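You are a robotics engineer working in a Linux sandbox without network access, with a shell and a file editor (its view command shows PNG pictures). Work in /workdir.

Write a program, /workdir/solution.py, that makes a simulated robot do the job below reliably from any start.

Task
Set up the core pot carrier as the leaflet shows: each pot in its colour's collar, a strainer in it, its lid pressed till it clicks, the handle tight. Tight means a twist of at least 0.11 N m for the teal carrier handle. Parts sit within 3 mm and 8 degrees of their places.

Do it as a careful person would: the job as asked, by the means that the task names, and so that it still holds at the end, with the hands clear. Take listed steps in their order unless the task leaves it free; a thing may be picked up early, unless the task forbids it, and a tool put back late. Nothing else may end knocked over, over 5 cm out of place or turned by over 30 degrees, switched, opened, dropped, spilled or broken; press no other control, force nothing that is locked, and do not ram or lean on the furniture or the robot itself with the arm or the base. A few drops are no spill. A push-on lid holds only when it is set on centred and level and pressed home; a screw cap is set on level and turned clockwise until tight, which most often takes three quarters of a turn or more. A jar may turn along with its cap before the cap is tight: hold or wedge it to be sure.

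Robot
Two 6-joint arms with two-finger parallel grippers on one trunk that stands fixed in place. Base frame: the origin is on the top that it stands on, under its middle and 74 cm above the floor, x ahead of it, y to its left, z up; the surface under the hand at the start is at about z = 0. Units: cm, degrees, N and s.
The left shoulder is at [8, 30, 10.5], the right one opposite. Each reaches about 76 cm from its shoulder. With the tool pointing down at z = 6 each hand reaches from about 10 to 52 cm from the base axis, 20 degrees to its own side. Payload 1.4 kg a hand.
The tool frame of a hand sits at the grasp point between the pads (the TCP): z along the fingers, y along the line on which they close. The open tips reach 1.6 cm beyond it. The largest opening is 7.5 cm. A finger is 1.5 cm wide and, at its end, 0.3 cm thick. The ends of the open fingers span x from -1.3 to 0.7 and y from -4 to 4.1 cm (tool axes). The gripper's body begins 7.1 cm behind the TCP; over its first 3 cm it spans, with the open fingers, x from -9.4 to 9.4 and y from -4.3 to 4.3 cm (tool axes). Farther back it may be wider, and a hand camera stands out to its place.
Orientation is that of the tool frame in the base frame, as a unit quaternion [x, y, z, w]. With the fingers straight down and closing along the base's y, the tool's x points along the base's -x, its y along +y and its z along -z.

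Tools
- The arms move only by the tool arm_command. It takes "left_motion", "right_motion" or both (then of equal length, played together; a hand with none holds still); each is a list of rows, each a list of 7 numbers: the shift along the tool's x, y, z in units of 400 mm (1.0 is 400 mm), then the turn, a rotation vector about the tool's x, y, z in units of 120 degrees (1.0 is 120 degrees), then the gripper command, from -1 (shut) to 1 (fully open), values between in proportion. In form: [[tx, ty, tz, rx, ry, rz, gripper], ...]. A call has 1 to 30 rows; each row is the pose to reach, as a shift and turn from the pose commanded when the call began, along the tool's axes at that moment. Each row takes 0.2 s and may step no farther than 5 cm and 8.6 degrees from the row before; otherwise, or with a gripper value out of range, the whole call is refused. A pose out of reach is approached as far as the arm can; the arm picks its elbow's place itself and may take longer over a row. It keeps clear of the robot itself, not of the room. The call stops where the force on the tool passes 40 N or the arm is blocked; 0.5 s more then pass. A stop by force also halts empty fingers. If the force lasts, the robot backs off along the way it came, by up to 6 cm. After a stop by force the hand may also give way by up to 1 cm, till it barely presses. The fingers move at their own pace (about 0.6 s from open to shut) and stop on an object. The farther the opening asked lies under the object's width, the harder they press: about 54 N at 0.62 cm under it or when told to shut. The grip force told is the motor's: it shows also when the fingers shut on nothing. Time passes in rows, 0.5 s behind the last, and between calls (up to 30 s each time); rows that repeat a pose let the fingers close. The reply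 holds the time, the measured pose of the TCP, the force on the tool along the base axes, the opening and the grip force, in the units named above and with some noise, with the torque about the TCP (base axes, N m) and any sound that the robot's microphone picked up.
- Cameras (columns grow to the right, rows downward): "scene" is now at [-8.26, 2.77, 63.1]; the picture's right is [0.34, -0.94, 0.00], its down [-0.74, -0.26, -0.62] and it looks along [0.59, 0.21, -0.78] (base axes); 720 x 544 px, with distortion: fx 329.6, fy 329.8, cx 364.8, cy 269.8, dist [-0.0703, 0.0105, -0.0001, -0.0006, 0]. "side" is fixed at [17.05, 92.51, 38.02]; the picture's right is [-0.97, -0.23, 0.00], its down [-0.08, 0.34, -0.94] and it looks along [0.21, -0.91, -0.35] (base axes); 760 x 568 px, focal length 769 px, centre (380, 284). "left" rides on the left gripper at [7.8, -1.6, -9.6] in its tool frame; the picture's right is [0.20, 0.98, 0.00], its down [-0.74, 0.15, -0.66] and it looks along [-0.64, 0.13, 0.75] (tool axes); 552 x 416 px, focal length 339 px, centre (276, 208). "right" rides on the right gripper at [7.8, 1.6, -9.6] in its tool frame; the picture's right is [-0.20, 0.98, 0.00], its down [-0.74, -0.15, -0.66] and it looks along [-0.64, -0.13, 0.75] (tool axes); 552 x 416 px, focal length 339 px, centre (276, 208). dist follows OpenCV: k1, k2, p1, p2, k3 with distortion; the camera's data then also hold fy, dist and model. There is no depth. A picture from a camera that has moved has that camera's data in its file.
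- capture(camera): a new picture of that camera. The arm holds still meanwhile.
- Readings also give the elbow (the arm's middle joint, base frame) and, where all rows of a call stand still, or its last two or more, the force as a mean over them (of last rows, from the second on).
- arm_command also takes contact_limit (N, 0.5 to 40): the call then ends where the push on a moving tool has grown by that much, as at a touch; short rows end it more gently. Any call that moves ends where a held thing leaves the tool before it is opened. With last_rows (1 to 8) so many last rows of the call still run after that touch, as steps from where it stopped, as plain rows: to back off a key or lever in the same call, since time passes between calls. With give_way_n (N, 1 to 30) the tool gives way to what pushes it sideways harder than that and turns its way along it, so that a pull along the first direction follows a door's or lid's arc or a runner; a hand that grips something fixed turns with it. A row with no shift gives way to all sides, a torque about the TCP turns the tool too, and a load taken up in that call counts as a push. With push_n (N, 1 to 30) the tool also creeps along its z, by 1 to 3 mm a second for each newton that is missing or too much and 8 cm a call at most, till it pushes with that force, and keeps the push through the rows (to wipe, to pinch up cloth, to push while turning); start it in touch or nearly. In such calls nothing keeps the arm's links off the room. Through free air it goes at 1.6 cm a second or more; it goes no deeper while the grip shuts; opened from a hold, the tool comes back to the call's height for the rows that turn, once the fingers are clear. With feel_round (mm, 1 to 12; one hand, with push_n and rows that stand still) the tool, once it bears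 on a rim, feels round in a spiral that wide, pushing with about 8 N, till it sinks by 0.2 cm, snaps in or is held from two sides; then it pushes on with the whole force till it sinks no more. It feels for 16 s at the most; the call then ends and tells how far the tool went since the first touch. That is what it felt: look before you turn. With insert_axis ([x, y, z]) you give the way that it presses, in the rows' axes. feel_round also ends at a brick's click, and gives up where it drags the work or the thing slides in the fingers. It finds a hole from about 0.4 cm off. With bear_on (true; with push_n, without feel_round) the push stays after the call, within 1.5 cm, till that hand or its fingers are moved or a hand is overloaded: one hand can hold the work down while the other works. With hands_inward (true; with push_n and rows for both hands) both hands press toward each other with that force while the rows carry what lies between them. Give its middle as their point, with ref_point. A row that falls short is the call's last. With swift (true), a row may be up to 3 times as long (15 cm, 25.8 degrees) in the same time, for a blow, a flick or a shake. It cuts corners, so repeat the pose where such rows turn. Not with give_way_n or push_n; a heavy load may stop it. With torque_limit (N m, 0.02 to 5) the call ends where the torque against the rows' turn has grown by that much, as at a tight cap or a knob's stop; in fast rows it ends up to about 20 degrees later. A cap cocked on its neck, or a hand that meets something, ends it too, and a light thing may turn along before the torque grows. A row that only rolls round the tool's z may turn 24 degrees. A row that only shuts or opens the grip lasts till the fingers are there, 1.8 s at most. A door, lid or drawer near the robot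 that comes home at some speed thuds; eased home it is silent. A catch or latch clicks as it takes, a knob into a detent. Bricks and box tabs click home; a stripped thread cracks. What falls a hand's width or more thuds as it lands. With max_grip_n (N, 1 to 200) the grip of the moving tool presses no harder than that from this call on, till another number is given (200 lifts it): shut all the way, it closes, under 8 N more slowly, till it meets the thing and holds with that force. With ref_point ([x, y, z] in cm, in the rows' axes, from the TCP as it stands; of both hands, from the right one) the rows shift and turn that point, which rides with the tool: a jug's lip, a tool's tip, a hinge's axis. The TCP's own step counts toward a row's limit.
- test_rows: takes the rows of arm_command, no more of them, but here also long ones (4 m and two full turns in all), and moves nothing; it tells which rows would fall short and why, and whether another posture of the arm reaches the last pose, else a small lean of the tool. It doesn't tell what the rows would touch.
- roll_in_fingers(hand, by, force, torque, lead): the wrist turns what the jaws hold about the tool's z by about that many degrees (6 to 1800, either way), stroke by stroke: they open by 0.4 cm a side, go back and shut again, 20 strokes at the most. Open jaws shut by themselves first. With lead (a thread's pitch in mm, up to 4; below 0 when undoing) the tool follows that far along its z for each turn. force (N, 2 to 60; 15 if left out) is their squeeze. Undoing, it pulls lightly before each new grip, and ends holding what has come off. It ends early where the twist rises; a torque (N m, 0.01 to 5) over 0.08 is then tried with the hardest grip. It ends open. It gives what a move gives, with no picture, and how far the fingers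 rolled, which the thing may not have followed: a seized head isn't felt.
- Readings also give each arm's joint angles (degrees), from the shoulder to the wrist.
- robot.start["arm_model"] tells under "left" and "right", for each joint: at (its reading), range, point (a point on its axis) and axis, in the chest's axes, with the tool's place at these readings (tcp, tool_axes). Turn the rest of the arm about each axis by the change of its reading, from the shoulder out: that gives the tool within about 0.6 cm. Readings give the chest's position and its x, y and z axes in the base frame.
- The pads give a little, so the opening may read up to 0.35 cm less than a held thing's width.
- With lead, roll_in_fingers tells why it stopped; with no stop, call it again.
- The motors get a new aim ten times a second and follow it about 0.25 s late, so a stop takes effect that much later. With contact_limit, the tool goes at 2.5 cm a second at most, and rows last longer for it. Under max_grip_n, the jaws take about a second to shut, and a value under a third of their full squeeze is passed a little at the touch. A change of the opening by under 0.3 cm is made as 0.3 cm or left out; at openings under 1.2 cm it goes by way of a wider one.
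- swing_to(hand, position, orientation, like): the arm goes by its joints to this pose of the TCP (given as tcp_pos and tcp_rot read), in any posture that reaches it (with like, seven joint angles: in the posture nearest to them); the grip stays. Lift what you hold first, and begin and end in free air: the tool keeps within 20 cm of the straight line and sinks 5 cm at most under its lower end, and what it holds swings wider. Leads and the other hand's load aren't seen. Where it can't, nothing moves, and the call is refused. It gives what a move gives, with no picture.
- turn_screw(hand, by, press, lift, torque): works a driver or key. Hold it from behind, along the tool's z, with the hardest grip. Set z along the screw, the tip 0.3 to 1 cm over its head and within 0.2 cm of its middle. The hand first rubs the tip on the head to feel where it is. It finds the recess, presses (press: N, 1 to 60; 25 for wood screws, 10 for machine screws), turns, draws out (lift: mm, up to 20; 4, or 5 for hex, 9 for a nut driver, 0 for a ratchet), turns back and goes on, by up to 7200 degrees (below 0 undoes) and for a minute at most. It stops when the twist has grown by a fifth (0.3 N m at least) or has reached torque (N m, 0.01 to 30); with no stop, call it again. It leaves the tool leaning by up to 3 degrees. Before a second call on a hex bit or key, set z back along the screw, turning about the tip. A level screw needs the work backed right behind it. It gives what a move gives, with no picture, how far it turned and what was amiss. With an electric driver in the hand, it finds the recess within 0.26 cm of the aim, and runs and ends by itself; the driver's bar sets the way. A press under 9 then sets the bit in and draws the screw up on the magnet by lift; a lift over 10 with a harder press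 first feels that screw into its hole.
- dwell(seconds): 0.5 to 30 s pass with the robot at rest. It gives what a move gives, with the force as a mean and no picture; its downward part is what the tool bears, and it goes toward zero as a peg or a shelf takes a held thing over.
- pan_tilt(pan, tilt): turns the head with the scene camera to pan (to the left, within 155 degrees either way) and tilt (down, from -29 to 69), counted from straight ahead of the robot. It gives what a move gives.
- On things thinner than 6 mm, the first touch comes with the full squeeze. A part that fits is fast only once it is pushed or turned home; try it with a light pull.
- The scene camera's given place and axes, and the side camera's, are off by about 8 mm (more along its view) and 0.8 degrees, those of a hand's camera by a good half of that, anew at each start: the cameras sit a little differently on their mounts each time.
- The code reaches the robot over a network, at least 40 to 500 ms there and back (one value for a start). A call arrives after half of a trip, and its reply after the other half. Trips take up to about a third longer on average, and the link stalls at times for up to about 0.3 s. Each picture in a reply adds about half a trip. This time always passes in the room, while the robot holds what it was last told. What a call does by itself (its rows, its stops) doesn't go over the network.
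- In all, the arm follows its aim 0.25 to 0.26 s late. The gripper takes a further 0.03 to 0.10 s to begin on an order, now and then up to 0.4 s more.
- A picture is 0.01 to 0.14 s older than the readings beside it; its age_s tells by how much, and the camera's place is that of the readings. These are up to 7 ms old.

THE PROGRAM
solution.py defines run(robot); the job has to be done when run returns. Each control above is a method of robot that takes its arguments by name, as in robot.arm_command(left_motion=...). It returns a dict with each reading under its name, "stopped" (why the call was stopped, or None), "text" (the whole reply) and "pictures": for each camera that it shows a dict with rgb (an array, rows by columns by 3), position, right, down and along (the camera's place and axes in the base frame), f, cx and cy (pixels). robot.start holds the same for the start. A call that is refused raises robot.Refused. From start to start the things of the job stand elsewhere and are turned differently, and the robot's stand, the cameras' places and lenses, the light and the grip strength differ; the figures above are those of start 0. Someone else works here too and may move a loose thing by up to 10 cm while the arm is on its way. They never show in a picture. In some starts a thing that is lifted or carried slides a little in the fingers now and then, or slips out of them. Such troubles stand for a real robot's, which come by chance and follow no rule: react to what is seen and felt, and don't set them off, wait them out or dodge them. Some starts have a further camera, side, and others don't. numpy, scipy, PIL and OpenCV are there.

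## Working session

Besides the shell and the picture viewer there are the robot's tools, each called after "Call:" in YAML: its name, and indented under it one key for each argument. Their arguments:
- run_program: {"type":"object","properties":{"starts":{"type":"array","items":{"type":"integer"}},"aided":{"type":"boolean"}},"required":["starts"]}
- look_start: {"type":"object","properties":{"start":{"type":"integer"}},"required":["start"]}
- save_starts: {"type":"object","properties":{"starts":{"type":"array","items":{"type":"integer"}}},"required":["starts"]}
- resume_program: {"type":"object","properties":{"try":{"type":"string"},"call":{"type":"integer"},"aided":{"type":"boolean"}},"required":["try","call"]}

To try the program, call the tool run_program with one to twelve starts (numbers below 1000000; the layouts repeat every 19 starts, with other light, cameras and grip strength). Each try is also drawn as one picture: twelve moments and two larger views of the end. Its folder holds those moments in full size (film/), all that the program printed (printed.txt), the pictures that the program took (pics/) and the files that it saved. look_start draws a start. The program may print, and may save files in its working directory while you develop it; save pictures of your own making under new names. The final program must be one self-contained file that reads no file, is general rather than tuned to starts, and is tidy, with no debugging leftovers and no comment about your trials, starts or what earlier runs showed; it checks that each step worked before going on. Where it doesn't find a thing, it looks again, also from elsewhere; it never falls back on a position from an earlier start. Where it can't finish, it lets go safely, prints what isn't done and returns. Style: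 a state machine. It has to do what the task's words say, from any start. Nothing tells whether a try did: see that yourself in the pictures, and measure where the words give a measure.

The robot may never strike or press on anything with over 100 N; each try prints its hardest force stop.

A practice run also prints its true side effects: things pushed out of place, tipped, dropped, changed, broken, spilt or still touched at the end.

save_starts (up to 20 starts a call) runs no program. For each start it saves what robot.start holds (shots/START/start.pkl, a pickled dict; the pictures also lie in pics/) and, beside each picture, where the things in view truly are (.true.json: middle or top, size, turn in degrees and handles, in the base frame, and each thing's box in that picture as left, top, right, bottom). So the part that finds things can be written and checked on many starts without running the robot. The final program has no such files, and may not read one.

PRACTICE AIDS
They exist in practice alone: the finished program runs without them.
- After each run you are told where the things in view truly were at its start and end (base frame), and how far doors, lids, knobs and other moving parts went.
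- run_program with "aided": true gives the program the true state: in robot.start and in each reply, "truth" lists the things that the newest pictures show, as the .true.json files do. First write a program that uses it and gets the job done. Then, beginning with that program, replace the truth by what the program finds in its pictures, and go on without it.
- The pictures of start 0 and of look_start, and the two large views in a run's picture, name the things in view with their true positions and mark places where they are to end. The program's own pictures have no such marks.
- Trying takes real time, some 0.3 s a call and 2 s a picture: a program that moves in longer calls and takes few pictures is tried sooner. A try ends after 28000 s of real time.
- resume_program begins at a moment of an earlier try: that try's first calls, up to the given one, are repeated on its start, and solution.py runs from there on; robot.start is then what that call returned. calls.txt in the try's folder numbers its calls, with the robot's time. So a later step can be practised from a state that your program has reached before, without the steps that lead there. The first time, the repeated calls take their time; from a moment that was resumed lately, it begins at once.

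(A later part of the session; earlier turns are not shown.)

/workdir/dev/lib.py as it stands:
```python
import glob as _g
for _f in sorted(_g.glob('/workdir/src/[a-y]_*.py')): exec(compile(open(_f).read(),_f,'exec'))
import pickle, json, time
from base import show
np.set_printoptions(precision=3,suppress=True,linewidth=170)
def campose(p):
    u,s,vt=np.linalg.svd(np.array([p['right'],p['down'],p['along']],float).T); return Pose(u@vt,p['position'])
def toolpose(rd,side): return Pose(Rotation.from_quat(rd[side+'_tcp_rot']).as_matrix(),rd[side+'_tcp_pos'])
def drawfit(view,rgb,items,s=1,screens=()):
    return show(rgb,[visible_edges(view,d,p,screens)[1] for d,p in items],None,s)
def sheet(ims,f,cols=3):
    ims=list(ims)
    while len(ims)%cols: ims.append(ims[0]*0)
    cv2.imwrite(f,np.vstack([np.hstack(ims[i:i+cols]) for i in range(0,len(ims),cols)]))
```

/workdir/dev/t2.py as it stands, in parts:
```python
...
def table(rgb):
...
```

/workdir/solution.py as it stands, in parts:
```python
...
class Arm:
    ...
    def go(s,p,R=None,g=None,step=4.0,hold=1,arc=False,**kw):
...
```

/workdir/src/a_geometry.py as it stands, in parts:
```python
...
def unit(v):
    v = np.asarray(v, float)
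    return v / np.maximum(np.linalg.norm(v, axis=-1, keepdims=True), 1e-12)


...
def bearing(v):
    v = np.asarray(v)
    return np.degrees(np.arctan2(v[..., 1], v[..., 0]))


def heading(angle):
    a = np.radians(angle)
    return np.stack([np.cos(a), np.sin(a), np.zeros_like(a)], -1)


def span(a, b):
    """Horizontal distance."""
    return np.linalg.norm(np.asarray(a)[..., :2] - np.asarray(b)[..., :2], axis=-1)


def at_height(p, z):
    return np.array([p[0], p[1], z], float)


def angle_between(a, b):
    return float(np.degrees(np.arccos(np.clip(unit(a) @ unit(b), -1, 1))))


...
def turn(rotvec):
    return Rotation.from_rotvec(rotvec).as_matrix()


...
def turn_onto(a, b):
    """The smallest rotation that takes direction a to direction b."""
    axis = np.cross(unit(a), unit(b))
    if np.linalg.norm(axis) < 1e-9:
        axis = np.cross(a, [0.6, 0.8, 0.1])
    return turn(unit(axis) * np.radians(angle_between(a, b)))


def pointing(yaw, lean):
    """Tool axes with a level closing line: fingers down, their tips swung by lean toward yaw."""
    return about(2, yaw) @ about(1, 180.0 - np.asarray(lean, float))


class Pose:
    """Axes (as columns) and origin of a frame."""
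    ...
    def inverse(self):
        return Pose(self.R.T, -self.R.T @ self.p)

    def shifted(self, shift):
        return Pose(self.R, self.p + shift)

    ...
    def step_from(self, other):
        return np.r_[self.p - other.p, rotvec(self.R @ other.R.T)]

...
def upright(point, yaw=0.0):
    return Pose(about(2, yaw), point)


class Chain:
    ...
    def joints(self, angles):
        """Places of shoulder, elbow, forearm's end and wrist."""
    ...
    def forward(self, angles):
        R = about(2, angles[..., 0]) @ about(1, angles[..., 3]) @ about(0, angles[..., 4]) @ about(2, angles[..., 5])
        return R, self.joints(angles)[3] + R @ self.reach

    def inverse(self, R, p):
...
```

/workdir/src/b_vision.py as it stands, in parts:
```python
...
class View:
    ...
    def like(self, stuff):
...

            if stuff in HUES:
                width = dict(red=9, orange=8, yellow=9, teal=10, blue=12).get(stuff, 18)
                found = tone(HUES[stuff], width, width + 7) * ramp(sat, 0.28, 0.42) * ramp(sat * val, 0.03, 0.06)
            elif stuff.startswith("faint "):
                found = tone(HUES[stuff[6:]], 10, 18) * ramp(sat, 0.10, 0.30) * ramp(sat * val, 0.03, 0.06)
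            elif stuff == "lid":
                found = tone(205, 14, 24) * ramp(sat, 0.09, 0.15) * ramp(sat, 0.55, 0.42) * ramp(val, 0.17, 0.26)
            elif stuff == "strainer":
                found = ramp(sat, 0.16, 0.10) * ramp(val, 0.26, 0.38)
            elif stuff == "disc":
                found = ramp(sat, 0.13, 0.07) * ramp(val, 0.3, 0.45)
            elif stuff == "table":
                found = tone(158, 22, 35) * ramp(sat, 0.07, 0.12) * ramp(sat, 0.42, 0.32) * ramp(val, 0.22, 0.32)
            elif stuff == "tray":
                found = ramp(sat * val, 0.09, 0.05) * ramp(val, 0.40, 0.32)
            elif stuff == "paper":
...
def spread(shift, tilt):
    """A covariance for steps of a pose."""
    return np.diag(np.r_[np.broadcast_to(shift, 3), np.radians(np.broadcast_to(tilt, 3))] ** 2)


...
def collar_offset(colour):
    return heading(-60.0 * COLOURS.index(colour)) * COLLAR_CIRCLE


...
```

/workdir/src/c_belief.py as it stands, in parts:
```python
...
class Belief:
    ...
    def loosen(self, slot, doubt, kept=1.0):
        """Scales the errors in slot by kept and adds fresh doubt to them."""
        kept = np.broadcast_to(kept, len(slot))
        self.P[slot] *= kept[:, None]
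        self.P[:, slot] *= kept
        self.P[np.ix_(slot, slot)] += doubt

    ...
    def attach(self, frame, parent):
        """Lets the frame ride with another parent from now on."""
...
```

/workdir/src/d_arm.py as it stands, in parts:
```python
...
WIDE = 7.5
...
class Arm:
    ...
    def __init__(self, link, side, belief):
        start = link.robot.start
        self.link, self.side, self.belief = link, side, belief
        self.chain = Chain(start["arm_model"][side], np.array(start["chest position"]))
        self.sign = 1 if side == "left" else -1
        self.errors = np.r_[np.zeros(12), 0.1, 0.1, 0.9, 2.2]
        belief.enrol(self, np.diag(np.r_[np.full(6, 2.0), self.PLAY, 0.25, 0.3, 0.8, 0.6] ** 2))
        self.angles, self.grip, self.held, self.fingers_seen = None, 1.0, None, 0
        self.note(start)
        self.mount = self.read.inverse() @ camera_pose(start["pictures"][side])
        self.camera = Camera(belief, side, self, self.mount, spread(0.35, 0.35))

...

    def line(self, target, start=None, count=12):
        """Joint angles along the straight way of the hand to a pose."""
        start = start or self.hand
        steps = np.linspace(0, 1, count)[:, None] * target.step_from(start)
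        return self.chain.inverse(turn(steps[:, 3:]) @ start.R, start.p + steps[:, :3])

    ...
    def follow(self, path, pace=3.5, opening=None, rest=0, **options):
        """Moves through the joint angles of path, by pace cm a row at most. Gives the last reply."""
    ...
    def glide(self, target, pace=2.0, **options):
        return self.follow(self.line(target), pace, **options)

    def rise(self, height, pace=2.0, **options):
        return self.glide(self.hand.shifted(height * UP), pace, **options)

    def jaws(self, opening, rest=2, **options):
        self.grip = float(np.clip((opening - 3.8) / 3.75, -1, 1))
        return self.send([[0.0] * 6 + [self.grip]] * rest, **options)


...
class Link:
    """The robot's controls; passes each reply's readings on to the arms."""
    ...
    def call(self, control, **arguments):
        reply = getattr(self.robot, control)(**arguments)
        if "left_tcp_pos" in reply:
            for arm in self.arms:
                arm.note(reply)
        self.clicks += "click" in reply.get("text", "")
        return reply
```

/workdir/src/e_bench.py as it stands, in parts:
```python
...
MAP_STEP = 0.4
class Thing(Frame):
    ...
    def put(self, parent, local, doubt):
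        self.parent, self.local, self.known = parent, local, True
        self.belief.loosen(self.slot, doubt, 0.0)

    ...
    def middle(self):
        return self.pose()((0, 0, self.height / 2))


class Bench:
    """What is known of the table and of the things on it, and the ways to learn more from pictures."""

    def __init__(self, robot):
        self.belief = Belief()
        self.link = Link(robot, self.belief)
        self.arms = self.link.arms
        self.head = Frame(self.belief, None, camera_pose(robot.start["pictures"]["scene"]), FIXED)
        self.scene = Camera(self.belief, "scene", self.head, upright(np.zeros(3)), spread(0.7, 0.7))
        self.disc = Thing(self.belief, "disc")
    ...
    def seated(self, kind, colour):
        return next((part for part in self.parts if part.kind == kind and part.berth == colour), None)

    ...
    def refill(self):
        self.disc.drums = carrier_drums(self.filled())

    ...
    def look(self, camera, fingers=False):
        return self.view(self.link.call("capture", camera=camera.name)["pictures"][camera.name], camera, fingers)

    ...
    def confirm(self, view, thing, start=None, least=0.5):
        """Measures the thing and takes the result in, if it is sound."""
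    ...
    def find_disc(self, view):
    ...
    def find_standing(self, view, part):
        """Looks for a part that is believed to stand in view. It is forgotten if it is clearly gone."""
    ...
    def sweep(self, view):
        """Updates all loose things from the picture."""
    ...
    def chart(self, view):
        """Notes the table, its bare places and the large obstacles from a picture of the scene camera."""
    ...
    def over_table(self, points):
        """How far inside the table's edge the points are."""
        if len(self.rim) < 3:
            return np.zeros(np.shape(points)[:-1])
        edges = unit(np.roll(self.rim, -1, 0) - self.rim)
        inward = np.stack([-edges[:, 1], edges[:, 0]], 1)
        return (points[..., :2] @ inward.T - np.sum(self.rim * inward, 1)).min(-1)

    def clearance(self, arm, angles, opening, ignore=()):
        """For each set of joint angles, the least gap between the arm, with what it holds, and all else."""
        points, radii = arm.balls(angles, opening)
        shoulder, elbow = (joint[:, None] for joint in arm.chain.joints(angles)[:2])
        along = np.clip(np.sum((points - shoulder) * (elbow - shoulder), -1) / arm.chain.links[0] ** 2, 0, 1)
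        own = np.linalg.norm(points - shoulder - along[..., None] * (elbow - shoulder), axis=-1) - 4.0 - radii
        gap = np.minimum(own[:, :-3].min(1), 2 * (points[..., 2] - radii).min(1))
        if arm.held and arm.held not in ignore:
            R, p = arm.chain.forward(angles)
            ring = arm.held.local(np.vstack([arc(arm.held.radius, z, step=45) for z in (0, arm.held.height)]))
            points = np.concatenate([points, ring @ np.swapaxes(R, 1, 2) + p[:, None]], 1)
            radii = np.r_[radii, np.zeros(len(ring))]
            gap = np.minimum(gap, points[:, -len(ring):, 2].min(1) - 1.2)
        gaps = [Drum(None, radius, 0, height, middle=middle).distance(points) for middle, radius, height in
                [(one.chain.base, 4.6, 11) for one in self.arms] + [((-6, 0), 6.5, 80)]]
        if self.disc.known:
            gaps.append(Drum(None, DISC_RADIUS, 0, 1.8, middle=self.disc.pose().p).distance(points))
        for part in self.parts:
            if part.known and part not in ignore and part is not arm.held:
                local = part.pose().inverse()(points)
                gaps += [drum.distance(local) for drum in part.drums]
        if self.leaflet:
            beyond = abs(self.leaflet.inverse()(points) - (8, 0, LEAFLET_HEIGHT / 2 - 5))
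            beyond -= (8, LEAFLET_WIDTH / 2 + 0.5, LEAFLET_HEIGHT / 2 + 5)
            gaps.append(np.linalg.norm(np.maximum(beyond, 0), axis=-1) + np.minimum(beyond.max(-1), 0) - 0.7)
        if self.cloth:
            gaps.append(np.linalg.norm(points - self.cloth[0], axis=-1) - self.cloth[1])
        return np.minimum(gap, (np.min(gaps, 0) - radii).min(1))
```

```bash
cd /workdir && python - <<'E'
s=open('src/e_bench.py').read()
s=s.replace('''        if self.cloth:
            gaps.append(np.linalg.norm(points - self.cloth[0], axis=-1) - self.cloth[1])
''','''        balls = [self.cloth] if self.cloth else []
        for other in self.arms:
            if other is not arm and other.park is not None:
                balls += [(Pose(*other.chain.forward(other.park))((-2, 0, -7)), 13)]
                balls += [(joint, 9) for joint in other.chain.joints(other.park)]
        gaps += [np.linalg.norm(points - middle, axis=-1) - radius for middle, radius in balls]
''')
open('src/e_bench.py','w').write(s)
s=open('src/d_arm.py').read()
s=s.replace("self.angles, self.grip, self.held, self.fingers_seen = None, 1.0, None, 0","self.angles = self.held = self.park = None\n        self.grip, self.fingers_seen = 1.0, 0")
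open('src/d_arm.py','w').write(s)
E
cat > src/f_plan.py <<'E'
# ---------------------------------------------------------------------------------------------- planning

LIFT = 4.0  # how high the hand hovers over a place
TIP_HEIGHT = dict(pot=1.5, strainer=2.5, lid=0.7, handle=6.3)  # of the fingertips over a part's foot
YAWS = np.arange(0.0, 360, 10)
SEAT_LEANS = {12: 0.0, 6: 0.15, 18: 0.3, 0: 0.5, 24: 1.2}  # leans of the hand, and what each costs
RELAY_LEANS = {12: 0.0, 4: 0.1, 20: 0.2, 28: 0.6, 36: 1.5}


def hold(tip_height, lean):
    """The hand's pose in the frame of a part whose axis passes between the fingertips."""
    R = pointing(0.0, lean)
    return Pose(R, UP * tip_height - R @ (-0.1, 0, 1.6))


def all_round(place):
    return [upright(place, yaw) for yaw in YAWS]


class Stance:
    """A pose of the hand, the pose that the part has then, and how awkward that is."""

    def __init__(self, cost, hand=None, part=None):
        self.cost, self.hand, self.part = cost, hand, part


class Move:
    """One arm's taking of a part and setting it down, on the carrier if it has a berth."""

    def __init__(self, part, arm, opening, take, leave, cost, berth=None):
        self.part, self.arm, self.opening, self.take, self.leave, self.berth = part, arm, opening, take, leave, berth
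        self.cost = cost + take.cost + leave.cost


def cheapest(options):
    return min((option for option in options if np.isfinite(option.cost)), key=lambda option: option.cost, default=None)


class Planner:
    def __init__(self, bench):
        self.bench = bench

    def costs(self, arm, R, p, opening, ignore, lift):
        """How awkward each pose of the hand is, together with the pose lift above it."""
        low, high = arm.chain.inverse(R, p), arm.chain.inverse(R, p + lift * UP)
        margin = np.minimum(arm.margin(low), arm.margin(high))
        cost, fits = np.full(len(p), np.inf), margin > 2
        if fits.any():
            gap = np.minimum(*(self.bench.clearance(arm, angles[fits], opening, ignore) for angles in (low, high)))
            cost[fits] = np.where(gap > 0.15, 0.5 / np.clip(gap, 0.15, 3), np.inf) + 5 / np.minimum(margin[fits], 30)
        return cost + 0.3 * (low[:, 5] / 90) ** 2

    def stance(self, arm, poses, grip, opening, ignore, lift=LIFT):
        """The best way to stand with the grip on a part, which may have any of the poses."""
        hands = [pose @ grip for pose in poses]
        cost = self.costs(arm, np.array([hand.R for hand in hands]), np.array([hand.p for hand in hands]), opening, ignore, lift)
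        best = int(np.argmin(cost))
        return Stance(cost[best], hands[best], poses[best])

    def taking(self, arm, part, poses, grip, width):
        """The stance and the opening with which to come down on a part."""
        for spare, extra in ((1.8, 0.0), (1.0, 0.8)):
            stance = self.stance(arm, poses, grip, width + spare, [part])
            stance.cost += extra
            if stance.cost < 3:
                break
        return stance, width + spare

    def seating(self, part, place, berth, foot):
        """The best move of a part that stands at place straight to its seat, where its foot is to be."""
        width, moves = 2 * part.radius, []
        below = [part] + [other for other in self.bench.parts if other.berth == berth]
        for arm in self.bench.arms:
            for lean, cost in SEAT_LEANS.items():
                grip = hold(TIP_HEIGHT[part.kind], lean)
                leave = self.stance(arm, all_round(foot), grip, width + 0.7, below)
                if np.isfinite(leave.cost):
                    take, opening = self.taking(arm, part, all_round(place), grip, width)
                    moves.append(Move(part, arm, opening, take, leave, cost, berth))
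        return cheapest(moves)

    def spots(self, part, room, count=10):
        """Bare places on the table, well apart, that lie handy for the arm nearest the disc."""
        bench = self.bench
        free = cv2.distanceTransform(np.uint8(bench.bare), cv2.DIST_L2, 5) * MAP_STEP
        for other in bench.parts + [bench.disc]:
            if other.loose and other is not part:
                free = np.minimum(free, span(bench.grid, other.middle()) - max(other.radius, other.height / 2))
        main = min(bench.arms, key=lambda arm: span(arm.chain.base, bench.disc.pose().p))
        score = abs(span(bench.grid, main.chain.base) - 33) / 6 + span(bench.grid, part.middle()) / 20 + 0.8 * np.maximum(room + 2 - free, 0)
        score[free < room] = np.inf
        found = []
        while len(found) < count and np.isfinite(score.min()):
            found.append(bench.grid[np.unravel_index(score.argmin(), score.shape)])
            score[span(bench.grid, found[-1]) < 5] = np.inf
        return found

    def relay(self, part, berth, foot):
        """The best move of a standing part to a bare place from where it can be seated."""
        width, ways, moves = 2 * part.radius, [], []
        for arm in self.bench.arms:
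            for lean, cost in RELAY_LEANS.items():
                grip = hold(TIP_HEIGHT[part.kind], lean)
                take, opening = self.taking(arm, part, all_round(part.pose().p), grip, width)
                if np.isfinite(take.cost):
                    ways.append((take.cost + cost, arm, grip, take, opening, cost))
        for spot in self.spots(part, part.radius + 1.5):
            move = cheapest(Move(part, arm, opening, take, self.stance(arm, all_round(spot), grip, opening, [part]), cost)
                            for _, arm, grip, take, opening, cost in sorted(ways, key=lambda way: way[0])[:4])
            onward = move and self.seating(part, spot, berth, foot)
            if onward:
                move.cost += onward.cost
                moves.append(move)
                if len(moves) == 3:
                    break
        return cheapest(moves)

    def viewpoint(self, arm, target, distance=24, roll=0, lean=10, lowest=12):
        """A pose from which the hand's camera has the target a little over the middle of its picture."""
        yaw, leans, away = (a.ravel() for a in np.meshgrid(YAWS, np.arange(0, 50, 8), distance + np.arange(-4, 22, 4)))
        R = pointing(yaw, leans)
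        p = target - R @ arm.mount.p - away[:, None] * (R @ arm.mount.R @ unit((0, -0.12, 1)))
        p[:, 2] = np.maximum(p[:, 2], lowest)
        angles = arm.chain.inverse(R, p)
        cost = abs(away - distance) / 8 + abs(leans - lean) / 25 + abs(angles[:, 5] - roll) / 50
        aside = np.sum(unit(target - p - R @ arm.mount.p) * (R @ arm.mount.axis), 1)
        fits = np.flatnonzero((arm.margin(angles) > 6) & (aside > 0.94))
        fits = fits[np.argsort(cost[fits])][:120]
        fits = fits[self.bench.clearance(arm, angles[fits], WIDE) > 3] if len(fits) else fits
        return Pose(R[fits[0]], p[fits[0]]) if len(fits) else None

    def parking(self, arm):
        """Joint angles with the hand high and swung outward, as far as it stays over the table."""
        for swing in arm.sign * np.arange(72.0, -1, -8):
            angles = arm.chain.inverse(pointing(swing, 0.0), arm.chain.base + 28 * heading(swing) + 22 * UP)
            inside = self.bench.over_table(arm.chain.base + 34 * heading(swing)) > 0
            if inside and self.bench.clearance(arm, angles[None], WIDE)[0] > 3:
                break
        return angles

    @staticmethod
    def raised(arm, angles, height):
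        """The same pose higher up, drawn in as far as the arm's reach asks."""
        R, p = arm.chain.forward(angles)
        options = arm.chain.inverse(R, p + height * UP - np.arange(0, 21, 2)[:, None] * heading(angles[0]))
        margin = arm.margin(options)
        return options[np.argmax(margin > 3)] if margin.max() > 3 else angles

    def route(self, arm, goal, opening):
        """Joint angles along a clear way from where the arm is to the goal's."""
        start = arm.true

        def tucked(angles):
            return arm.chain.inverse(pointing(angles[0], 5.0), arm.chain.base + 26 * heading(angles[0]) + 22 * UP)

        def dense(keys):
            legs = [keys[0][None]]
            for a, b in zip(keys, keys[1:]):
                far = np.linalg.norm(arm.chain.forward(a)[1] - arm.chain.forward(b)[1]) + abs(a - b).max() / 6
                legs.append(np.linspace(a, b, int(far / 1.5) + 2)[1:])
            return np.vstack(legs)

        ways = [[]] + [[self.raised(arm, start, h), self.raised(arm, goal, h)] for h in (2.5, 5, 9, 14)]
        ways += [[way[0], tucked(start), tucked(goal), way[1]] for way in (ways[1], ways[3])]
        ends = self.bench.clearance(arm, np.array([start, goal]), opening)
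        best = (-np.inf, None)
        for way in ways:
            path = dense([start, *way, goal])
            places = arm.chain.forward(path)[1]
            needed = np.minimum(1.8, np.min(ends[:, None] - 0.1 + 0.25 * span(places[[0, -1], None], places), 0))
            spare = np.min(self.bench.clearance(arm, path, opening) - needed)
            if spare > best[0]:
                best = (spare, path)
            if spare >= 0:
                break
        return best[1]
E
cat > src/g_job.py <<'E'
# ---------------------------------------------------------------------------------------------- the job

GRIP = 14.0  # N
ENTRY = dict(pot=COLLAR_TOP, strainer=DISC_TOP + SHAPES["pot"][1], lid=SEAT["strainer"] + SHAPES["strainer"][1])
LET_GO = dict(pot=SEAT["pot"], strainer=SEAT["strainer"] + 0.45, lid=SEAT["lid"] + 0.3)  # height of the foot then


class Job:
    """The state machine: each state is a method that gives the next state."""

    def __init__(self, robot):
        self.bench = Bench(robot)
        self.planner = Planner(self.bench)
        self.link, self.arms, self.disc = self.bench.link, self.bench.arms, self.bench.disc
        self.move = None

    def run(self):
        state = self.survey
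        while state:
            state = state()

    # ---- helpers

    def park(self, arm):
        if abs(arm.true - arm.park).max() > 8:
            arm.follow(self.planner.route(arm, arm.park, arm.opening))

    def travel(self, arm, pose, opening=None):
        for other in self.arms:
            if other is not arm:
                self.park(other)
        path = self.planner.route(arm, arm.chain.inverse(pose.R, pose.p), max(arm.opening, opening or 0))
        arm.follow(path, opening=opening, rest=1)

    def inspect(self, arm, target, **how):
        """Looks at a place with the hand's camera and takes in all that it shows."""
        pose = self.planner.viewpoint(arm, target, **how)
        if pose:
            self.travel(arm, pose, WIDE)
            view = self.bench.look(arm.camera, fingers=arm.fingers_seen < 3)
            self.bench.sweep(view)
            return view

    def overview(self, target=None):
        for arm in self.arms:
            self.park(arm)
        if target is not None:
            sight = target - self.bench.scene.pose().p
            tilt = np.degrees(np.arctan2(-sight[2], span(sight, 0 * UP)))
            self.link.call("pan_tilt", pan=float(bearing(sight)), tilt=float(np.clip(tilt, 40, 68)))
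            self.link.call("dwell", seconds=0.5)
        view = self.bench.look(self.bench.scene)
        self.bench.chart(view)
        self.bench.sweep(view)

    def seat_of(self, kind, berth, height):
        """The place, at a height, on the axis that a part of the kind is to have."""
        pot = self.bench.seated("pot", berth)
        return at_height(pot.pose().p if pot and kind != "pot" else self.disc.pose()(collar_offset(berth)), height)

    def hand_for(self, foot):
        """The hand's pose, turned as planned, that holds the part upright with its foot at that place."""
        R, local = self.move.leave.hand.R, self.move.part.local
        R = turn_onto(R @ local.axis, UP) @ R
        return Pose(R, foot - R @ local.p)

    # ---- states

    def survey(self):
        bench = self.bench
        view = bench.view(self.link.robot.start["pictures"]["scene"], bench.scene)
        bench.chart(view)
        bench.sweep(view)
        for arm in self.arms:
            swing = arm.true[0]
            arm.glide(Pose(pointing(swing, 0.0), arm.chain.base + 28 * heading(swing) + 22 * UP), 3.0, opening=WIDE)
            arm.park = self.planner.parking(arm)
        self.overview(self.disc.pose().p if self.disc.known else None)
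        return self.calibrate

    def calibrate(self):
        for arm in sorted(self.arms, key=lambda arm: -span(arm.chain.base, self.disc.pose().p)):
            for how in (dict(distance=30, lowest=15), dict(roll=55, lean=5), dict(roll=-55, lean=25)):
                self.inspect(arm, self.disc.middle(), **how)
        return self.choose

    def choose(self):
        bench = self.bench
        for kind in SHAPES:
            open_berths = [colour for colour in COLOURS if not bench.seated(kind, colour)]
            if open_berths:
                break
        else:
            return None
        main = min(self.arms, key=lambda arm: span(arm.chain.base, self.disc.pose().p))
        parts = [part for part in bench.parts if part.kind == kind and part.loose]
        if not parts:
            return None
        part = min(parts, key=lambda part: span(part.middle(), main.chain.base))
        berth = part.colour or max(open_berths, key=lambda colour: span(self.seat_of(kind, colour, 0), main.chain.base))
        foot = self.seat_of(kind, berth, LET_GO[kind])
        self.move = self.planner.seating(part, part.pose().p, berth, foot)
        if not self.move or self.move.cost > 4.5:
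            relay = self.planner.relay(part, berth, foot)
            if relay and (not self.move or relay.cost < self.move.cost + 0.5):
                self.move = relay
        return self.approach

    def approach(self):
        move, bench = self.move, self.bench
        self.travel(move.arm, move.take.hand.shifted(LIFT * UP), move.opening)
        bench.sweep(bench.look(move.arm.camera))
        if not move.part.known or span(move.part.pose().p, move.take.part.p) > 1.5:
            return self.choose
        return self.grasp

    def grasp(self):
        move, bench = self.move, self.bench
        arm, part = move.arm, move.part
        arm.glide(move.take.hand.shifted(part.pose().p - move.take.part.p), 1.2, rest=1)
        bench.find_standing(bench.look(arm.camera), part)
        arm.jaws(0, max_grip_n=GRIP)
        if not -0.6 < arm.opening - 2 * part.radius < 0.3:
            arm.jaws(move.opening)
            arm.rise(LIFT)
            return self.choose
        bench.belief.attach(part, arm)
        part.local = Pose(turn_onto(UP, part.local.axis * (1, 0, 1)), part.local.p * (1, 0, 1))
        bench.belief.loosen(part.slot, spread(0.02, (0.3, 0.7, 0.3)), (1, 0, 1, 0, 1, 0))
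        arm.held = part
        arm.rise(LIFT)
        return self.seat if move.berth else self.set_down

    def watch(self):
        """Looks at the held part and at where it is to go."""
        move, bench = self.move, self.bench
        view = bench.look(move.arm.camera)
        if move.berth:
            bench.find_disc(view)
            pot = bench.seated("pot", move.berth)
            if pot:
                bench.confirm(view, pot)
        return bench.confirm(view, move.part)

    def let_go(self, opening, parent, local, doubt):
        arm, part = self.move.arm, self.move.part
        arm.jaws(opening)
        arm.held = None
        part.put(parent, local, doubt)
        arm.rise(LIFT, rest=1)

    def set_down(self):
        move, bench = self.move, self.bench
        arm, part, spot = move.arm, move.part, move.leave.part.p
        self.travel(arm, self.hand_for(spot + LIFT * UP))
        self.watch()
        arm.glide(self.hand_for(spot + 0.05 * UP), 1.0, rest=1)
        self.let_go(move.opening, None, upright(at_height(part.pose().p, 0)), spread((0.3, 0.3, 0.01), 0.02))
        bench.find_standing(bench.look(arm.camera), part)
        return self.choose

    def seat(self):
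        move, bench = self.move, self.bench
        arm, part, berth = move.arm, move.part, move.berth
        self.travel(arm, self.hand_for(self.seat_of(part.kind, berth, ENTRY[part.kind] + 2.6)))
        self.watch()
        for gap in (1.0, 0.45, 0.3, 0.2):
            arm.glide(self.hand_for(self.seat_of(part.kind, berth, ENTRY[part.kind] + gap)), 0.8, rest=1)
            self.watch()
            if gap < 0.5 and span(part.pose().p, self.seat_of(part.kind, berth, 0)) < 0.035:
                break
        arm.glide(self.hand_for(self.seat_of(part.kind, berth, LET_GO[part.kind])), 0.4, rest=1)
        self.watch()
        local = upright(at_height(self.disc.pose().inverse()(self.seat_of(part.kind, berth, 0)), SEAT[part.kind]))
        self.let_go(2 * part.radius + 0.7, self.disc, local, spread((0.06, 0.06, 0.3), 2))
        part.berth = berth
        bench.refill()
        view = bench.look(arm.camera)
        bench.find_disc(view)
        bench.confirm(view, part)
        return self.choose


def run(robot):
    Job(robot).run()
E
cat > dev/z_debug.py <<'E'
# ---- debug layer
import pickle as _pk, time as _tm, traceback as _tb, re as _re
np.set_printoptions(precision=2,suppress=True,linewidth=200)
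_OUT=open(globals().get('NOTES','notes.txt'),'w'); _LOG=[]; _S=dict(t=0,pic=0,truth=None,n=0)
def say(*a): print(*a,file=_OUT,flush=True)
def _strip(r):
    r=dict(r); r['pictures']={k:{a:b for a,b in p.items() if a!='rgb'} for k,p in r.get('pictures',{}).items()}; return r
_call=Link.call
def _c(self,control,**kw):
    if not _LOG: _LOG.append(('start',{},self.robot.start))
    try: r=_call(self,control,**kw)
    except Exception as e:
        say('   REFUSED',control,repr(e)[:200]); _LOG.append((control,kw,repr(e))); raise
    _S['n']+=1; _LOG.append((control,kw,_strip(r))); _S['t']=r.get('time_s',_S['t'])
    if control=='capture': _S['pic']+=1; _S['truth']=r.get('truth'); say('  #%d pic %d %s'%(_S['n'],_S['pic'],kw['camera']))
    elif control=='test_rows':
        if 'short' in r['text']: say('  #%d test'%_S['n'],r['text'][:160])
    else:
        side='left' if 'left_motion' in kw or kw.get('hand')=='left' else 'right'; a=self.arms[side=='right']
        extra=[l for l in r['text'].split('\n') if not _re.match(r'\s*(time_s|left_|right_|chest|head|truth)',l)]
        say('  #%d t%.1f %s %s n%d'%(_S['n'],_S['t'],control[:3],side[0],len(kw.get(side+'_motion',[]))),a.hand.p,'F',a.force,'Tz',r[side+'_torque'][2],'w',a.opening,'g',r[side+'_grip_force'],r['stopped'] or '',' '.join(extra)[:260])
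    return r
Link.call=_c
_conf=Bench.confirm; _meas=Bench.measure
def _m(self,view,thing,start=None):
    f=_meas(self,view,thing,start); _S['fit']=f; _S['step']=f.pose.step_from(thing.pose()); return f
Bench.measure=_m
def _cf(self,view,thing,start=None,least=0.5):
    ok=_conf(self,view,thing,start,least); f=_S['fit']; st=_S['step']
    job=_S.get('job'); mv=job and job.move
    if (view.camera is not self.scene) and (thing is self.disc or (mv and thing is mv.part) or thing.parent is not None or not ok or f.surprise>15):
        say('      %s %s sup %.2f/%d chi %.0f'%('ok ' if ok else 'BAD',thing,f.support,f.count,f.surprise),'step',st[:3],np.degrees(st[3:]).round(1),'at',thing.pose().p,'tilt %.1f'%angle_between(thing.pose().axis,UP),*(('loc',thing.local.p) if thing.parent else ()))
    return ok
Bench.confirm=_cf
def _wrap(name):
    fn=getattr(Job,name)
    def w(self):
        _S['job']=self; mv=self.move
        say('%s t%.0f'%(name.upper(),_S['t']),*((mv.part,mv.arm.side,'->',mv.berth or mv.leave.part.p,'cost %.1f'%mv.cost,'take',mv.arm.chain.inverse(mv.take.hand.R,mv.take.hand.p).round(0),'lean %.0f'%angle_between(mv.take.hand.axis,-UP),'leave',mv.arm.chain.inverse(mv.leave.hand.R,mv.leave.hand.p).round(0)) if name=='approach' else ()))
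        t=_tm.process_time(); r=fn(self)
        if _tm.process_time()-t>3: say('   cpu %.1f'%(_tm.process_time()-t))
        if name=='calibrate':
            for a in self.arms: say('   ',a.side,a.errors[:6],a.errors[12:],np.sqrt(np.diag(a.belief.P)[a.slot[:6]]),'mount',a.camera.local.step_from(a.mount)[:3],a.fingers_seen)
            say('   known',[str(p) for p in self.bench.parts if not p.known])
        return r
    w.__name__=name; setattr(Job,name,w)
import inspect as _ins
_names=list(Job.__dict__)
for _n in _names[_names.index('survey'):]:
    if _ins.isfunction(Job.__dict__[_n]): _wrap(_n)
_run=run
def run(robot):
    try: _run(robot)
    except BaseException:
        say(_tb.format_exc()); print(_tb.format_exc()[-600:])
    finally:
        if 'NOTES' not in globals(): _pk.dump(_LOG,open('log.pkl','wb'))
        say('END t%.0f'%_S['t'])
E
cat > build.py <<'E'
import glob,sys
parts=[open(f).read().rstrip()+'\n' for f in sorted(glob.glob('/workdir/src/[a-y]_*.py'))]
for extra in sys.argv[1:]: parts.append(open('/workdir/dev/'+extra+'.py').read())
open('/workdir/solution.py','w').write('\n\n'.join(parts))
E
cat > dev/fake.py <<'E'
# dry run: ideal kinematics, start pictures reused
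import sys; sys.path.insert(0,'/workdir/dev')
from lib import *
for i in range(19):
    d=pickle.load(open(f'/workdir/shots/{i}/start.pkl','rb'))
    class Rb: start=d
    J=Job(Rb); B=J.bench; v=B.view(d['pictures']['scene'],B.scene); B.chart(v); B.sweep(v)
    for a in B.arms: a.park=J.planner.parking(a)
    out=[]; t=time.time()
    for a in B.arms:
        out.append('%s park %.0f'%(a.side[0],a.park[0])+' vp '+','.join(str(P and int(np.linalg.norm((P@a.mount).p-B.disc.middle()))) for P in [J.planner.viewpoint(a,B.disc.middle(),**h) for h in (dict(distance=30, lowest=15), dict(roll=55, lean=5), dict(roll=-55, lean=25))]))
    for k,q in enumerate(B.parts):
        if q.known:
            berth=q.colour or COLOURS[k%6]; foot=J.seat_of(q.kind,berth,LET_GO[q.kind]); m=J.planner.seating(q,q.pose().p,berth,foot)
            s='%s%.1f/%d'%(m.arm.side[0],m.cost,angle_between(m.take.hand.axis,-UP)+.5) if m else '-'
            if not m or m.cost>4.5:
                m=J.planner.relay(q,berth,foot); s+='[%s%.1f]'%(m.arm.side[0],m.cost) if m else '[XX]'
            out.append(s)
    print(i,' '.join(out),'%.1fs'%(time.time()-t))
E
python dev/fake.py
```

```text
0 l park 72 vp 30,25,26 r park -16 vp 31,26,26 r1.4/12 l1.2/12 -[r2.1] l1.3/12 l1.2/12 r1.1/18 r1.4/18 -[r1.4] l0.7/12 l0.8/12 r1.9/18 l1.0/12 l0.9/12 1.8s
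1 l park 16 vp 31,25,26 r park -72 vp 30,25,26 -[l1.9] r1.3/12 r1.1/12 r1.6/18 r0.7/12 -[l1.4] r1.4/18 l1.9/18 r1.3/18 r0.9/12 r1.0/12 1.6s
2 l park 0 vp 30,25,26 r park -24 vp 30,25,26 r1.6/18 l1.3/12 r1.2/12 r2.6/24 r1.3/12 l1.2/12 -[r3.1] l0.9/12 l1.1/18 l2.1/24 r1.5/18 r4.3/24 r1.0/12 r0.9/12 r0.9/12 r0.9/12 r0.9/12 2.2s
3 l park 24 vp 31,25,26 r park -72 vp 30,25,26 l1.7/18 r1.2/12 r1.1/12 r1.5/18 r1.1/18 l1.9/18 r0.8/12 -[l1.4] r0.7/12 l1.2/18 r0.8/12 r0.8/12 r0.9/12 1.4s
4 l park 8 vp 31,26,26 r park -72 vp 30,25,26 r1.2/12 r1.3/12 r1.2/12 r1.2/12 r1.2/12 r1.2/12 r0.7/12 r0.9/12 r2.0/24 r0.8/12 r0.8/12 r0.7/12 r0.8/12 r0.9/12 r0.9/12 r0.9/12 r0.9/12 1.3s
5 l park 16 vp 31,26,26 r park -72 vp 30,25,26 r2.7/24 r1.2/12 r1.1/12 r1.5/18 r1.2/18 r2.4/24 l1.2/18 r0.7/12 r0.9/12 r1.2/18 r0.8/12 r0.9/12 -[XX] 1.2s
6 l park 72 vp 30,25,26 r park -16 vp 31,26,26 r1.5/18 l1.2/12 -[r1.9] l1.3/12 l1.2/12 l0.7/12 r2.2/24 l2.0/24 -[r1.5] l0.9/12 r2.3/24 l0.8/12 l1.1/12 1.8s
7 l park 16 vp 31,26,26 r park -72 vp 30,25,26 r2.8/24 r1.2/12 r1.1/12 r1.5/18 r1.1/18 r2.1/24 r0.8/12 r0.7/12 l1.1/18 r0.9/12 r0.9/12 r1.2/18 r0.8/12 1.0s
8 l park 8 vp 31,26,26 r park -72 vp None,25,23 r1.3/12 r1.4/12 r1.2/12 r1.1/12 r1.2/12 r1.4/12 r1.1/12 r0.9/12 l2.1/24 r1.1/18 r0.8/12 r0.9/12 r1.2/12 r0.9/12 r0.9/12 r0.9/12 r0.9/12 1.3s
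9 l park 8 vp 31,25,26 r park -72 vp 30,25,26 r1.3/12 r1.2/12 r1.2/12 r1.7/18 r0.8/12 r0.9/12 r1.0/12 r0.9/12 r0.8/12 0.6s
10 l park 8 vp 31,26,26 r park -72 vp 30,25,26 r1.2/12 r1.2/12 r1.2/12 r1.1/12 r1.2/12 r1.2/12 r0.8/12 r1.0/12 r0.7/12 r0.8/12 r0.7/12 r0.7/12 r0.8/12 r0.9/12 r0.8/12 r0.9/12 1.2s
11 l park 24 vp 31,25,26 r park -72 vp 30,25,26 l1.5/18 r1.3/12 r1.1/12 r1.6/18 l1.1/18 r1.1/18 -[l1.4] r0.8/12 r0.7/12 l1.2/18 r0.8/12 r1.0/12 r0.8/12 1.3s
12 l park 24 vp 31,25,26 r park -72 vp 30,25,26 l1.6/18 r1.3/12 r1.1/12 r1.8/18 r1.5/18 l1.3/18 l1.1/18 r2.1/24 r1.0/12 r0.8/12 r0.9/12 1.0s
13 l park 24 vp 31,25,26 r park -24 vp 30,25,26 r1.8/18 r1.5/12 r1.2/12 -[r2.7] r1.3/12 l1.2/12 r1.1/18 r1.4/18 r2.1/24 -[XX] r2.1/24 -[r3.1] r1.2/18 r1.1/12 r0.9/12 r0.9/12 r1.0/12 3.9s
14 l park 24 vp 31,25,26 r park -72 vp 30,24,26 -[l1.8] r1.3/12 r1.1/12 l1.5/18 r1.6/18 -[l1.4] -[l1.4] r0.7/12 r2.1/24 r1.0/12 r0.9/12 r0.8/12 2.3s
15 l park 72 vp 30,24,26 r park -8 vp 31,26,26 l1.8/18 l1.2/12 r2.3/18 l1.3/12 l1.2/12 l0.8/12 l1.3/18 r2.1/24 r1.4/18 l0.7/12 l1.1/12 l1.0/12 l0.8/12 r2.6/24 1.1s
16 l park 16 vp 31,25,26 r park -72 vp 30,25,26 l1.3/12 r1.2/12 r1.1/12 r1.3/12 r0.9/12 r0.7/12 l1.1/18 r1.7/18 r1.1/18 r0.8/12 r0.9/12 1.0s
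17 l park 24 vp 30,25,26 r park -48 vp 30,25,26 r1.5/18 l1.3/12 r1.2/12 r2.7/24 r1.3/12 r1.3/12 r1.2/18 l1.0/12 l0.8/12 -[r3.2] -[r2.3] r1.9/18 r0.9/12 r0.9/12 r0.9/12 r0.9/12 2.5s
18 l park 16 vp 31,26,26 r park -72 vp 30,25,26 r1.2/12 r1.5/18 r1.2/12 r1.3/12 r1.2/12 r1.2/12 r0.8/12 r0.7/12 r1.2/18 r0.8/12 r0.9/12 l2.1/24 r0.9/12 r0.9/12 r0.9/12 r0.9/12 r0.9/12 r0.9/12 1.8s
```

```bash
cd /workdir && python build.py z_debug && python -c "import solution" && rm -f notes.txt
```

```text
(no output)
```

Call:
run_program:
  starts: [1]
  aided: true

```text
start 1: the program ran to its end; ended at 3 s after 1 calls; force stops 0; side effects: none; picture: runs/006_start1/film.png
truly, at the start (base frame, cm): carrier disc middle [30.6, -17.3, 1.1], turned -90.0 degrees; red core pot middle [37.8, -41.0, 1.9], turned -90.0 degrees; white core strainer middle [44.5, -41.0, 2.2], turned -90.0 degrees; orange core pot middle [37.7, 16.4, 1.9], turned -84.0 degrees; white core strainer middle [44.4, 17.2, 2.2], turned -84.0 degrees; yellow core pot middle [39.2, 2.9, 1.9], turned -84.0 degrees; white core strainer middle [45.9, 3.6, 2.2], turned -84.0 degrees; green core pot middle [37.8, -47.8, 1.9], turned -90.0 degrees; white core strainer middle [44.5, -47.8, 2.2], turned -90.0 degrees; blue core pot middle [37.8, -34.2, 1.9], turned -90.0 degrees; white core strainer middle [44.5, -34.2, 2.2], turned -90.0 degrees; purple core pot middle [38.5, 9.7, 1.9], turned -84.0 degrees; white core strainer middle [45.1, 10.4, 2.2], turned -84.0 degrees; pale blue pot lid middle [31.1, -41.0, 1.3], turned -90.0 degrees; pale blue pot lid middle [31.1, 15.7, 1.3], turned -84.0 degrees; pale blue pot lid middle [32.6, 2.2, 1.3], turned -84.0 degrees
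truly, at the end (base frame, cm): carrier disc middle [30.6, -17.3, 1.1], turned -90.0 degrees; red core pot middle [37.8, -41.0, 1.9], turned -90.0 degrees; white core strainer middle [44.5, -41.0, 2.2], turned -90.0 degrees; orange core pot middle [37.7, 16.4, 1.9], turned -84.0 degrees; white core strainer middle [44.4, 17.2, 2.2], turned -84.0 degrees; yellow core pot middle [39.2, 2.9, 1.9], turned -84.0 degrees; white core strainer middle [45.9, 3.6, 2.2], turned -84.0 degrees; green core pot middle [37.8, -47.8, 1.9], turned -90.0 degrees; white core strainer middle [44.5, -47.8, 2.2], turned -90.0 degrees; blue core pot middle [37.8, -34.2, 1.9], turned -90.0 degrees; white core strainer middle [44.5, -34.2, 2.2], turned -90.0 degrees; purple core pot middle [38.5, 9.7, 1.9], turned -84.0 degrees; white core strainer middle [45.1, 10.4, 2.2], turned -84.0 degrees; pale blue pot lid middle [31.1, -41.0, 1.3], turned -90.0 degrees; pale blue pot lid middle [31.1, 15.7, 1.3], turned -84.0 degrees; pale blue pot lid middle [32.6, 2.2, 1.3], turned -84.0 degrees
); r=fn(self)
                            ~~^^^^^^
  File "solution.py", line 1403, in survey
    arm.glide(Pose(pointing(swing, 0.0), arm.chain.base + 28 * heading(swing) + 22 * UP), 3.0, opening=WIDE)
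    ~~~~~~~~~^^^^^^^^^^^^^^^^^^^^^^^^^^^^^^^^^^^^^^^^^^^^^^^^^^^^^^^^^^^^^^^^^^^^^^^^^^^^^^^^^^^^^^^^^^^^^^^
  File "solution.py", line 833, in glide
    return self.follow(self.line(target), pace, **options)
           ~~~~~~~~~~~^^^^^^^^^^^^^^^^^^^^^^^^^^^^^^^^^^^^
  File "solution.py", line 829, in follow
    raise Stopped(reply["stopped"] or "out of reach")
<run_path>.Stopped: out of reach
```

```bash
cd /workdir && head -5 runs/006_start1/notes.txt; wc -l src/*.py solution.py; python - <<'E'
import pickle
L=pickle.load(open('runs/006_start1/log.pkl','rb')); print(L[1][2]['text'][:1500]); print(L[1][1])
E
```

```text
SURVEY t0
  #1 t2.9 arm l n5 [36.96 29.66 15.71] F [ 2.6  0.4 -0.3] Tz 0.01 w 7.49 g 0.1  left hand out of reach, approached as far as the arm can: row 3 (row 3: joint 4 at its end (1 is at the shoulder); short by 1.6 cm and 0.0 degrees) left joints allow a turn about the tool's z of: [120.0, -120.0]
Traceback (most recent call last):
  File "solution.py", line 1567, in run
    try: _run(robot)
time_s: 2.9
left_tcp_pos: [37.05, 29.66, 16.28]
left_tcp_rot: [0.0, 1.0, -0.003, 0.0]
left_ft_force: [2.6, 0.4, -0.3]
left_torque: [0.02, -0.01, 0.01]
left_gripper_width: 7.49
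left_grip_force: 0.1
left_joint angles: [0.4, 19.2, 0.0, 73.4, 87.3, 89.7, 0.4]
left_elbow: [16.71, 29.91, 35.4]
left hand out of reach, approached as far as the arm can: row 3 (row 3: joint 4 at its end (1 is at the shoulder); short by 1.6 cm and 0.0 degrees)
right_tcp_pos: [39.82, -29.6, 11.88]
right_tcp_rot: [0.0, 1.0, 0.003, -0.016]
right_ft_force: [0.2, -1.0, -1.2]
right_torque: [-0.01, 0.0, 0.01]
right_gripper_width: 7.49
right_grip_force: 0.0
right_joint angles: [0.4, 26.6, 0.0, 73.5, 81.8, 89.7, 0.4]
right_elbow: [19.8, -29.88, 34.11]
left joints allow a turn about the tool's z of: [120.0, -120.0]
chest position: [0.01, -0.0, 10.5]
chest axes: [[1.0, 0.0, 0.0], [0.0, 1.0, 0.0], [0.0, 0.0, 1.0]]
head pan, tilt: [-20.4, 58.8]
{'left_motion': [[0.029440162633406125, 0.0005745098977615711, -0.05566180433719585, -0.0007651142785439994, -0.004275525101241327, 0.0006403353494147386, 0.9866666666666667], [0.058873617669506696, 0.0011488884191796075, -0.11131999476974105, -0.001529867535910337, -0.00854887925018938, 0.0012808859645538902, 0.9866666666666667], [0.0883120104634009, 0.0017232755702362907, -0.16696696526063534, -0.0022943196820467016, -0.012811222408209439, 0.001921607778326617, 0.9866666666666667], [0.1177618523780801, 0.0022977646768071788, -0.2225931877521763, -0.0030584521568832418, -0.01706053529630531, 0.002562519051227536, 0.9866666666666667], [0.14723304773556542, 0.0028725253264324777, -0.2781818307431492, -0.0038222422510248238, -0.021294345525341866, 0.003203642853657121, 0.9866666666666667]]}
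```

```bash
cd /workdir/dev && python - <<'E'
from lib import *
d=pickle.load(open('/workdir/shots/1/start.pkl','rb'))
class Rb: start=d
J=Job(Rb); a=J.arms[1]; print(a.chain.limits, a.chain.crook)
for z in (10,12,14,16,18,20,22,25):
  print(z,[ (r,[int(a.margin(a.chain.inverse(pointing(0.,l),a.chain.base+[r,0,z]))) for l in (0,10,20,30)]) for r in (20,26,32,40)])
E
```

```text
[[-148.     173.   ]
 [ -88.     118.   ]
 [  27.768  175.   ]
 [ -88.      88.   ]
 [ -88.      88.   ]
 [-118.     118.   ]] 13.767862855702845
10 [(20, [18, 25, 32, 38]), (26, [17, 27, 37, 46]), (32, [14, 26, 38, 50]), (40, [3, 19, 35, 50])]
12 [(20, [13, 20, 28, 35]), (26, [13, 23, 32, 42]), (32, [10, 22, 34, 46]), (40, [-2, 15, 30, 45])]
14 [(20, [8, 16, 24, 31]), (26, [8, 18, 28, 38]), (32, [5, 17, 29, 41]), (40, [-9, 10, 26, 41])]
16 [(20, [4, 12, 19, 27]), (26, [4, 13, 23, 33]), (32, [0, 12, 24, 37]), (40, [-23, 4, 21, 36])]
18 [(20, [0, 7, 15, 23]), (26, [0, 9, 19, 29]), (32, [-4, 7, 20, 32]), (40, [-24, -2, 16, 31])]
20 [(20, [-4, 3, 11, 19]), (26, [-5, 4, 14, 25]), (32, [-10, 2, 15, 28]), (40, [-26, -10, 10, 27])]
22 [(20, [-9, -1, 7, 15]), (26, [-10, 0, 10, 20]), (32, [-17, -2, 10, 23]), (40, [-28, -21, 4, 21])]
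25 [(20, [-16, -8, 0, 9]), (26, [-19, -8, 3, 14]), (32, [-36, -12, 2, 16]), (40, [-30, -23, -10, 13])]
```

```bash
cd /workdir && python - <<'E'
s=open('src/d_arm.py').read()
s=s.replace('''    def line(self, target''','''    def tucked(self, swing):
        """Joint angles with the hand high and drawn in."""
        return self.chain.inverse(pointing(swing, 20.0), self.chain.base + 28 * heading(swing) + 20 * UP)

    def line(self, target''')
open('src/d_arm.py','w').write(s)
s=open('src/f_plan.py').read()
s=s.replace("angles = arm.chain.inverse(pointing(swing, 0.0), arm.chain.base + 28 * heading(swing) + 22 * UP)","angles = arm.tucked(swing)")
s=s.replace('''        def tucked(angles):
            return arm.chain.inverse(pointing(angles[0], 5.0), arm.chain.base + 26 * heading(angles[0]) + 22 * UP)

''','').replace("tucked(start), tucked(goal)","arm.tucked(start[0]), arm.tucked(goal[0])")
s=s.replace('''        """The same pose higher up, drawn in as far as the arm's reach asks."""
        R, p = arm.chain.forward(angles)
        options = arm.chain.inverse(R, p + height * UP - np.arange(0, 21, 2)[:, None] * heading(angles[0]))
''','''        """The same pose higher up, drawn in and tipped outward as far as the arm's reach asks."""
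        R, p = arm.chain.forward(angles)
        share = np.linspace(0, 1, 11)[:, None]
        options = arm.chain.inverse(turn(0.5 * share * heading(angles[0] - 90)) @ R, p + height * UP - 6 * share * heading(angles[0]))
''')
open('src/f_plan.py','w').write(s)
s=open('src/g_job.py').read()
s=s.replace('''            swing = arm.true[0]
            arm.glide(Pose(pointing(swing, 0.0), arm.chain.base + 28 * heading(swing) + 22 * UP), 3.0, opening=WIDE)
''','''            arm.follow(np.linspace(arm.true, self.planner.raised(arm, arm.true, 3), 4), opening=WIDE)
            arm.follow(np.linspace(arm.true, arm.tucked(arm.true[0]), 8))
''')
open('src/g_job.py','w').write(s)
s=open('dev/z_debug.py').read()
s=s.replace("(time_s|left_|right_|chest|head|truth)","(time_s|left_|right_|chest|head|truth|left joints|right joints)")
open('dev/z_debug.py','w').write(s)
E
python build.py z_debug && python -c "import solution" && rm -f notes.txt
```

```text
(no output)
```

Call:
run_program:
  starts: [1]
  aided: true

```text
start 1: the program ran to its end; ended at 62 s after 40 calls; force stops 0; side effects: cc pot blue is still touched; picture: runs/007_start1/film.png
truly, at the start (base frame, cm): carrier disc middle [30.6, -17.3, 1.1], turned -90.0 degrees; red core pot middle [37.8, -41.0, 1.9], turned -90.0 degrees; white core strainer middle [44.5, -41.0, 2.2], turned -90.0 degrees; orange core pot middle [37.7, 16.4, 1.9], turned -84.0 degrees; white core strainer middle [44.4, 17.2, 2.2], turned -84.0 degrees; yellow core pot middle [39.2, 2.9, 1.9], turned -84.0 degrees; white core strainer middle [45.9, 3.6, 2.2], turned -84.0 degrees; green core pot middle [37.8, -47.8, 1.9], turned -90.0 degrees; white core strainer middle [44.5, -47.8, 2.2], turned -90.0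 degrees; blue core pot middle [37.8, -34.2, 1.9], turned -90.0 degrees; white core strainer middle [44.5, -34.2, 2.2], turned -90.0 degrees; purple core pot middle [38.5, 9.7, 1.9], turned -84.0 degrees; white core strainer middle [45.1, 10.4, 2.2], turned -84.0 degrees; pale blue pot lid middle [31.1, -41.0, 1.3], turned -90.0 degrees; pale blue pot lid middle [31.1, 15.7, 1.3], turned -84.0 degrees; pale blue pot lid middle [32.6, 2.2, 1.3], turned -84.0 degrees
truly, at the end (base frame, cm): carrier disc middle [30.6, -17.3, 1.1], turned -90.0 degrees; red core pot middle [37.8, -41.0, 1.9], turned -90.0 degrees; white core strainer middle [44.5, -41.0, 2.2], turned -90.0 degrees; orange core pot middle [37.7, 16.4, 1.9], turned -84.0 degrees; white core strainer middle [44.4, 17.2, 2.2], turned -84.0 degrees; yellow core pot middle [39.2, 2.9, 1.9], turned -84.0 degrees; white core strainer middle [45.9, 3.6, 2.2], turned -84.0 degrees; green core pot middle [37.8, -47.8, 1.9], turned -90.0 degrees; white core strainer middle [44.5, -47.8, 2.2], turned -90.0 degrees; blue core pot middle [27.7, -12.4, 2.9], turned -38.0 degrees; white core strainer middle [44.5, -34.2, 2.2], turned -90.0 degrees; purple core pot middle [38.5, 9.7, 1.9], turned -84.0 degrees; white core strainer middle [45.1, 10.4, 2.2], turned -84.0 degrees; pale blue pot lid middle [31.1, -41.0, 1.3], turned -90.0 degrees; pale blue pot lid middle [31.1, 15.7, 1.3], turned -84.0 degrees; pale blue pot lid middle [32.6, 2.2, 1.3], turned -84.0 degrees
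 1569, in run
    try: _run(robot)
         ~~~~^^^^^^^
  File "solution.py", line 1514, in run
    Job(robot).run()
    ~~~~~~~~~~~~~~^^
  File "solution.py", line 1349, in run
    state = state()
  File "solution.py", line 1556, in w
    t=_tm.process_time(); r=fn(self)
                            ~~^^^^^^
  File "solution.py", line 1504, in seat
    self.let_go(2 * part.radius + 0.7, self.disc, local, spread((0.06, 0.06, 0.3), 2))
    ~~~~~~~~~~~^^^^^^^^^^^^^^^^^^^^^^^^^^^^^^^^^^^^^^^^^^^^^^^^^^^^^^^^^^^^^^^^^^^^^^^
TypeError: _wrap.<locals>.w() takes 1 positional argument but 5 were given
```

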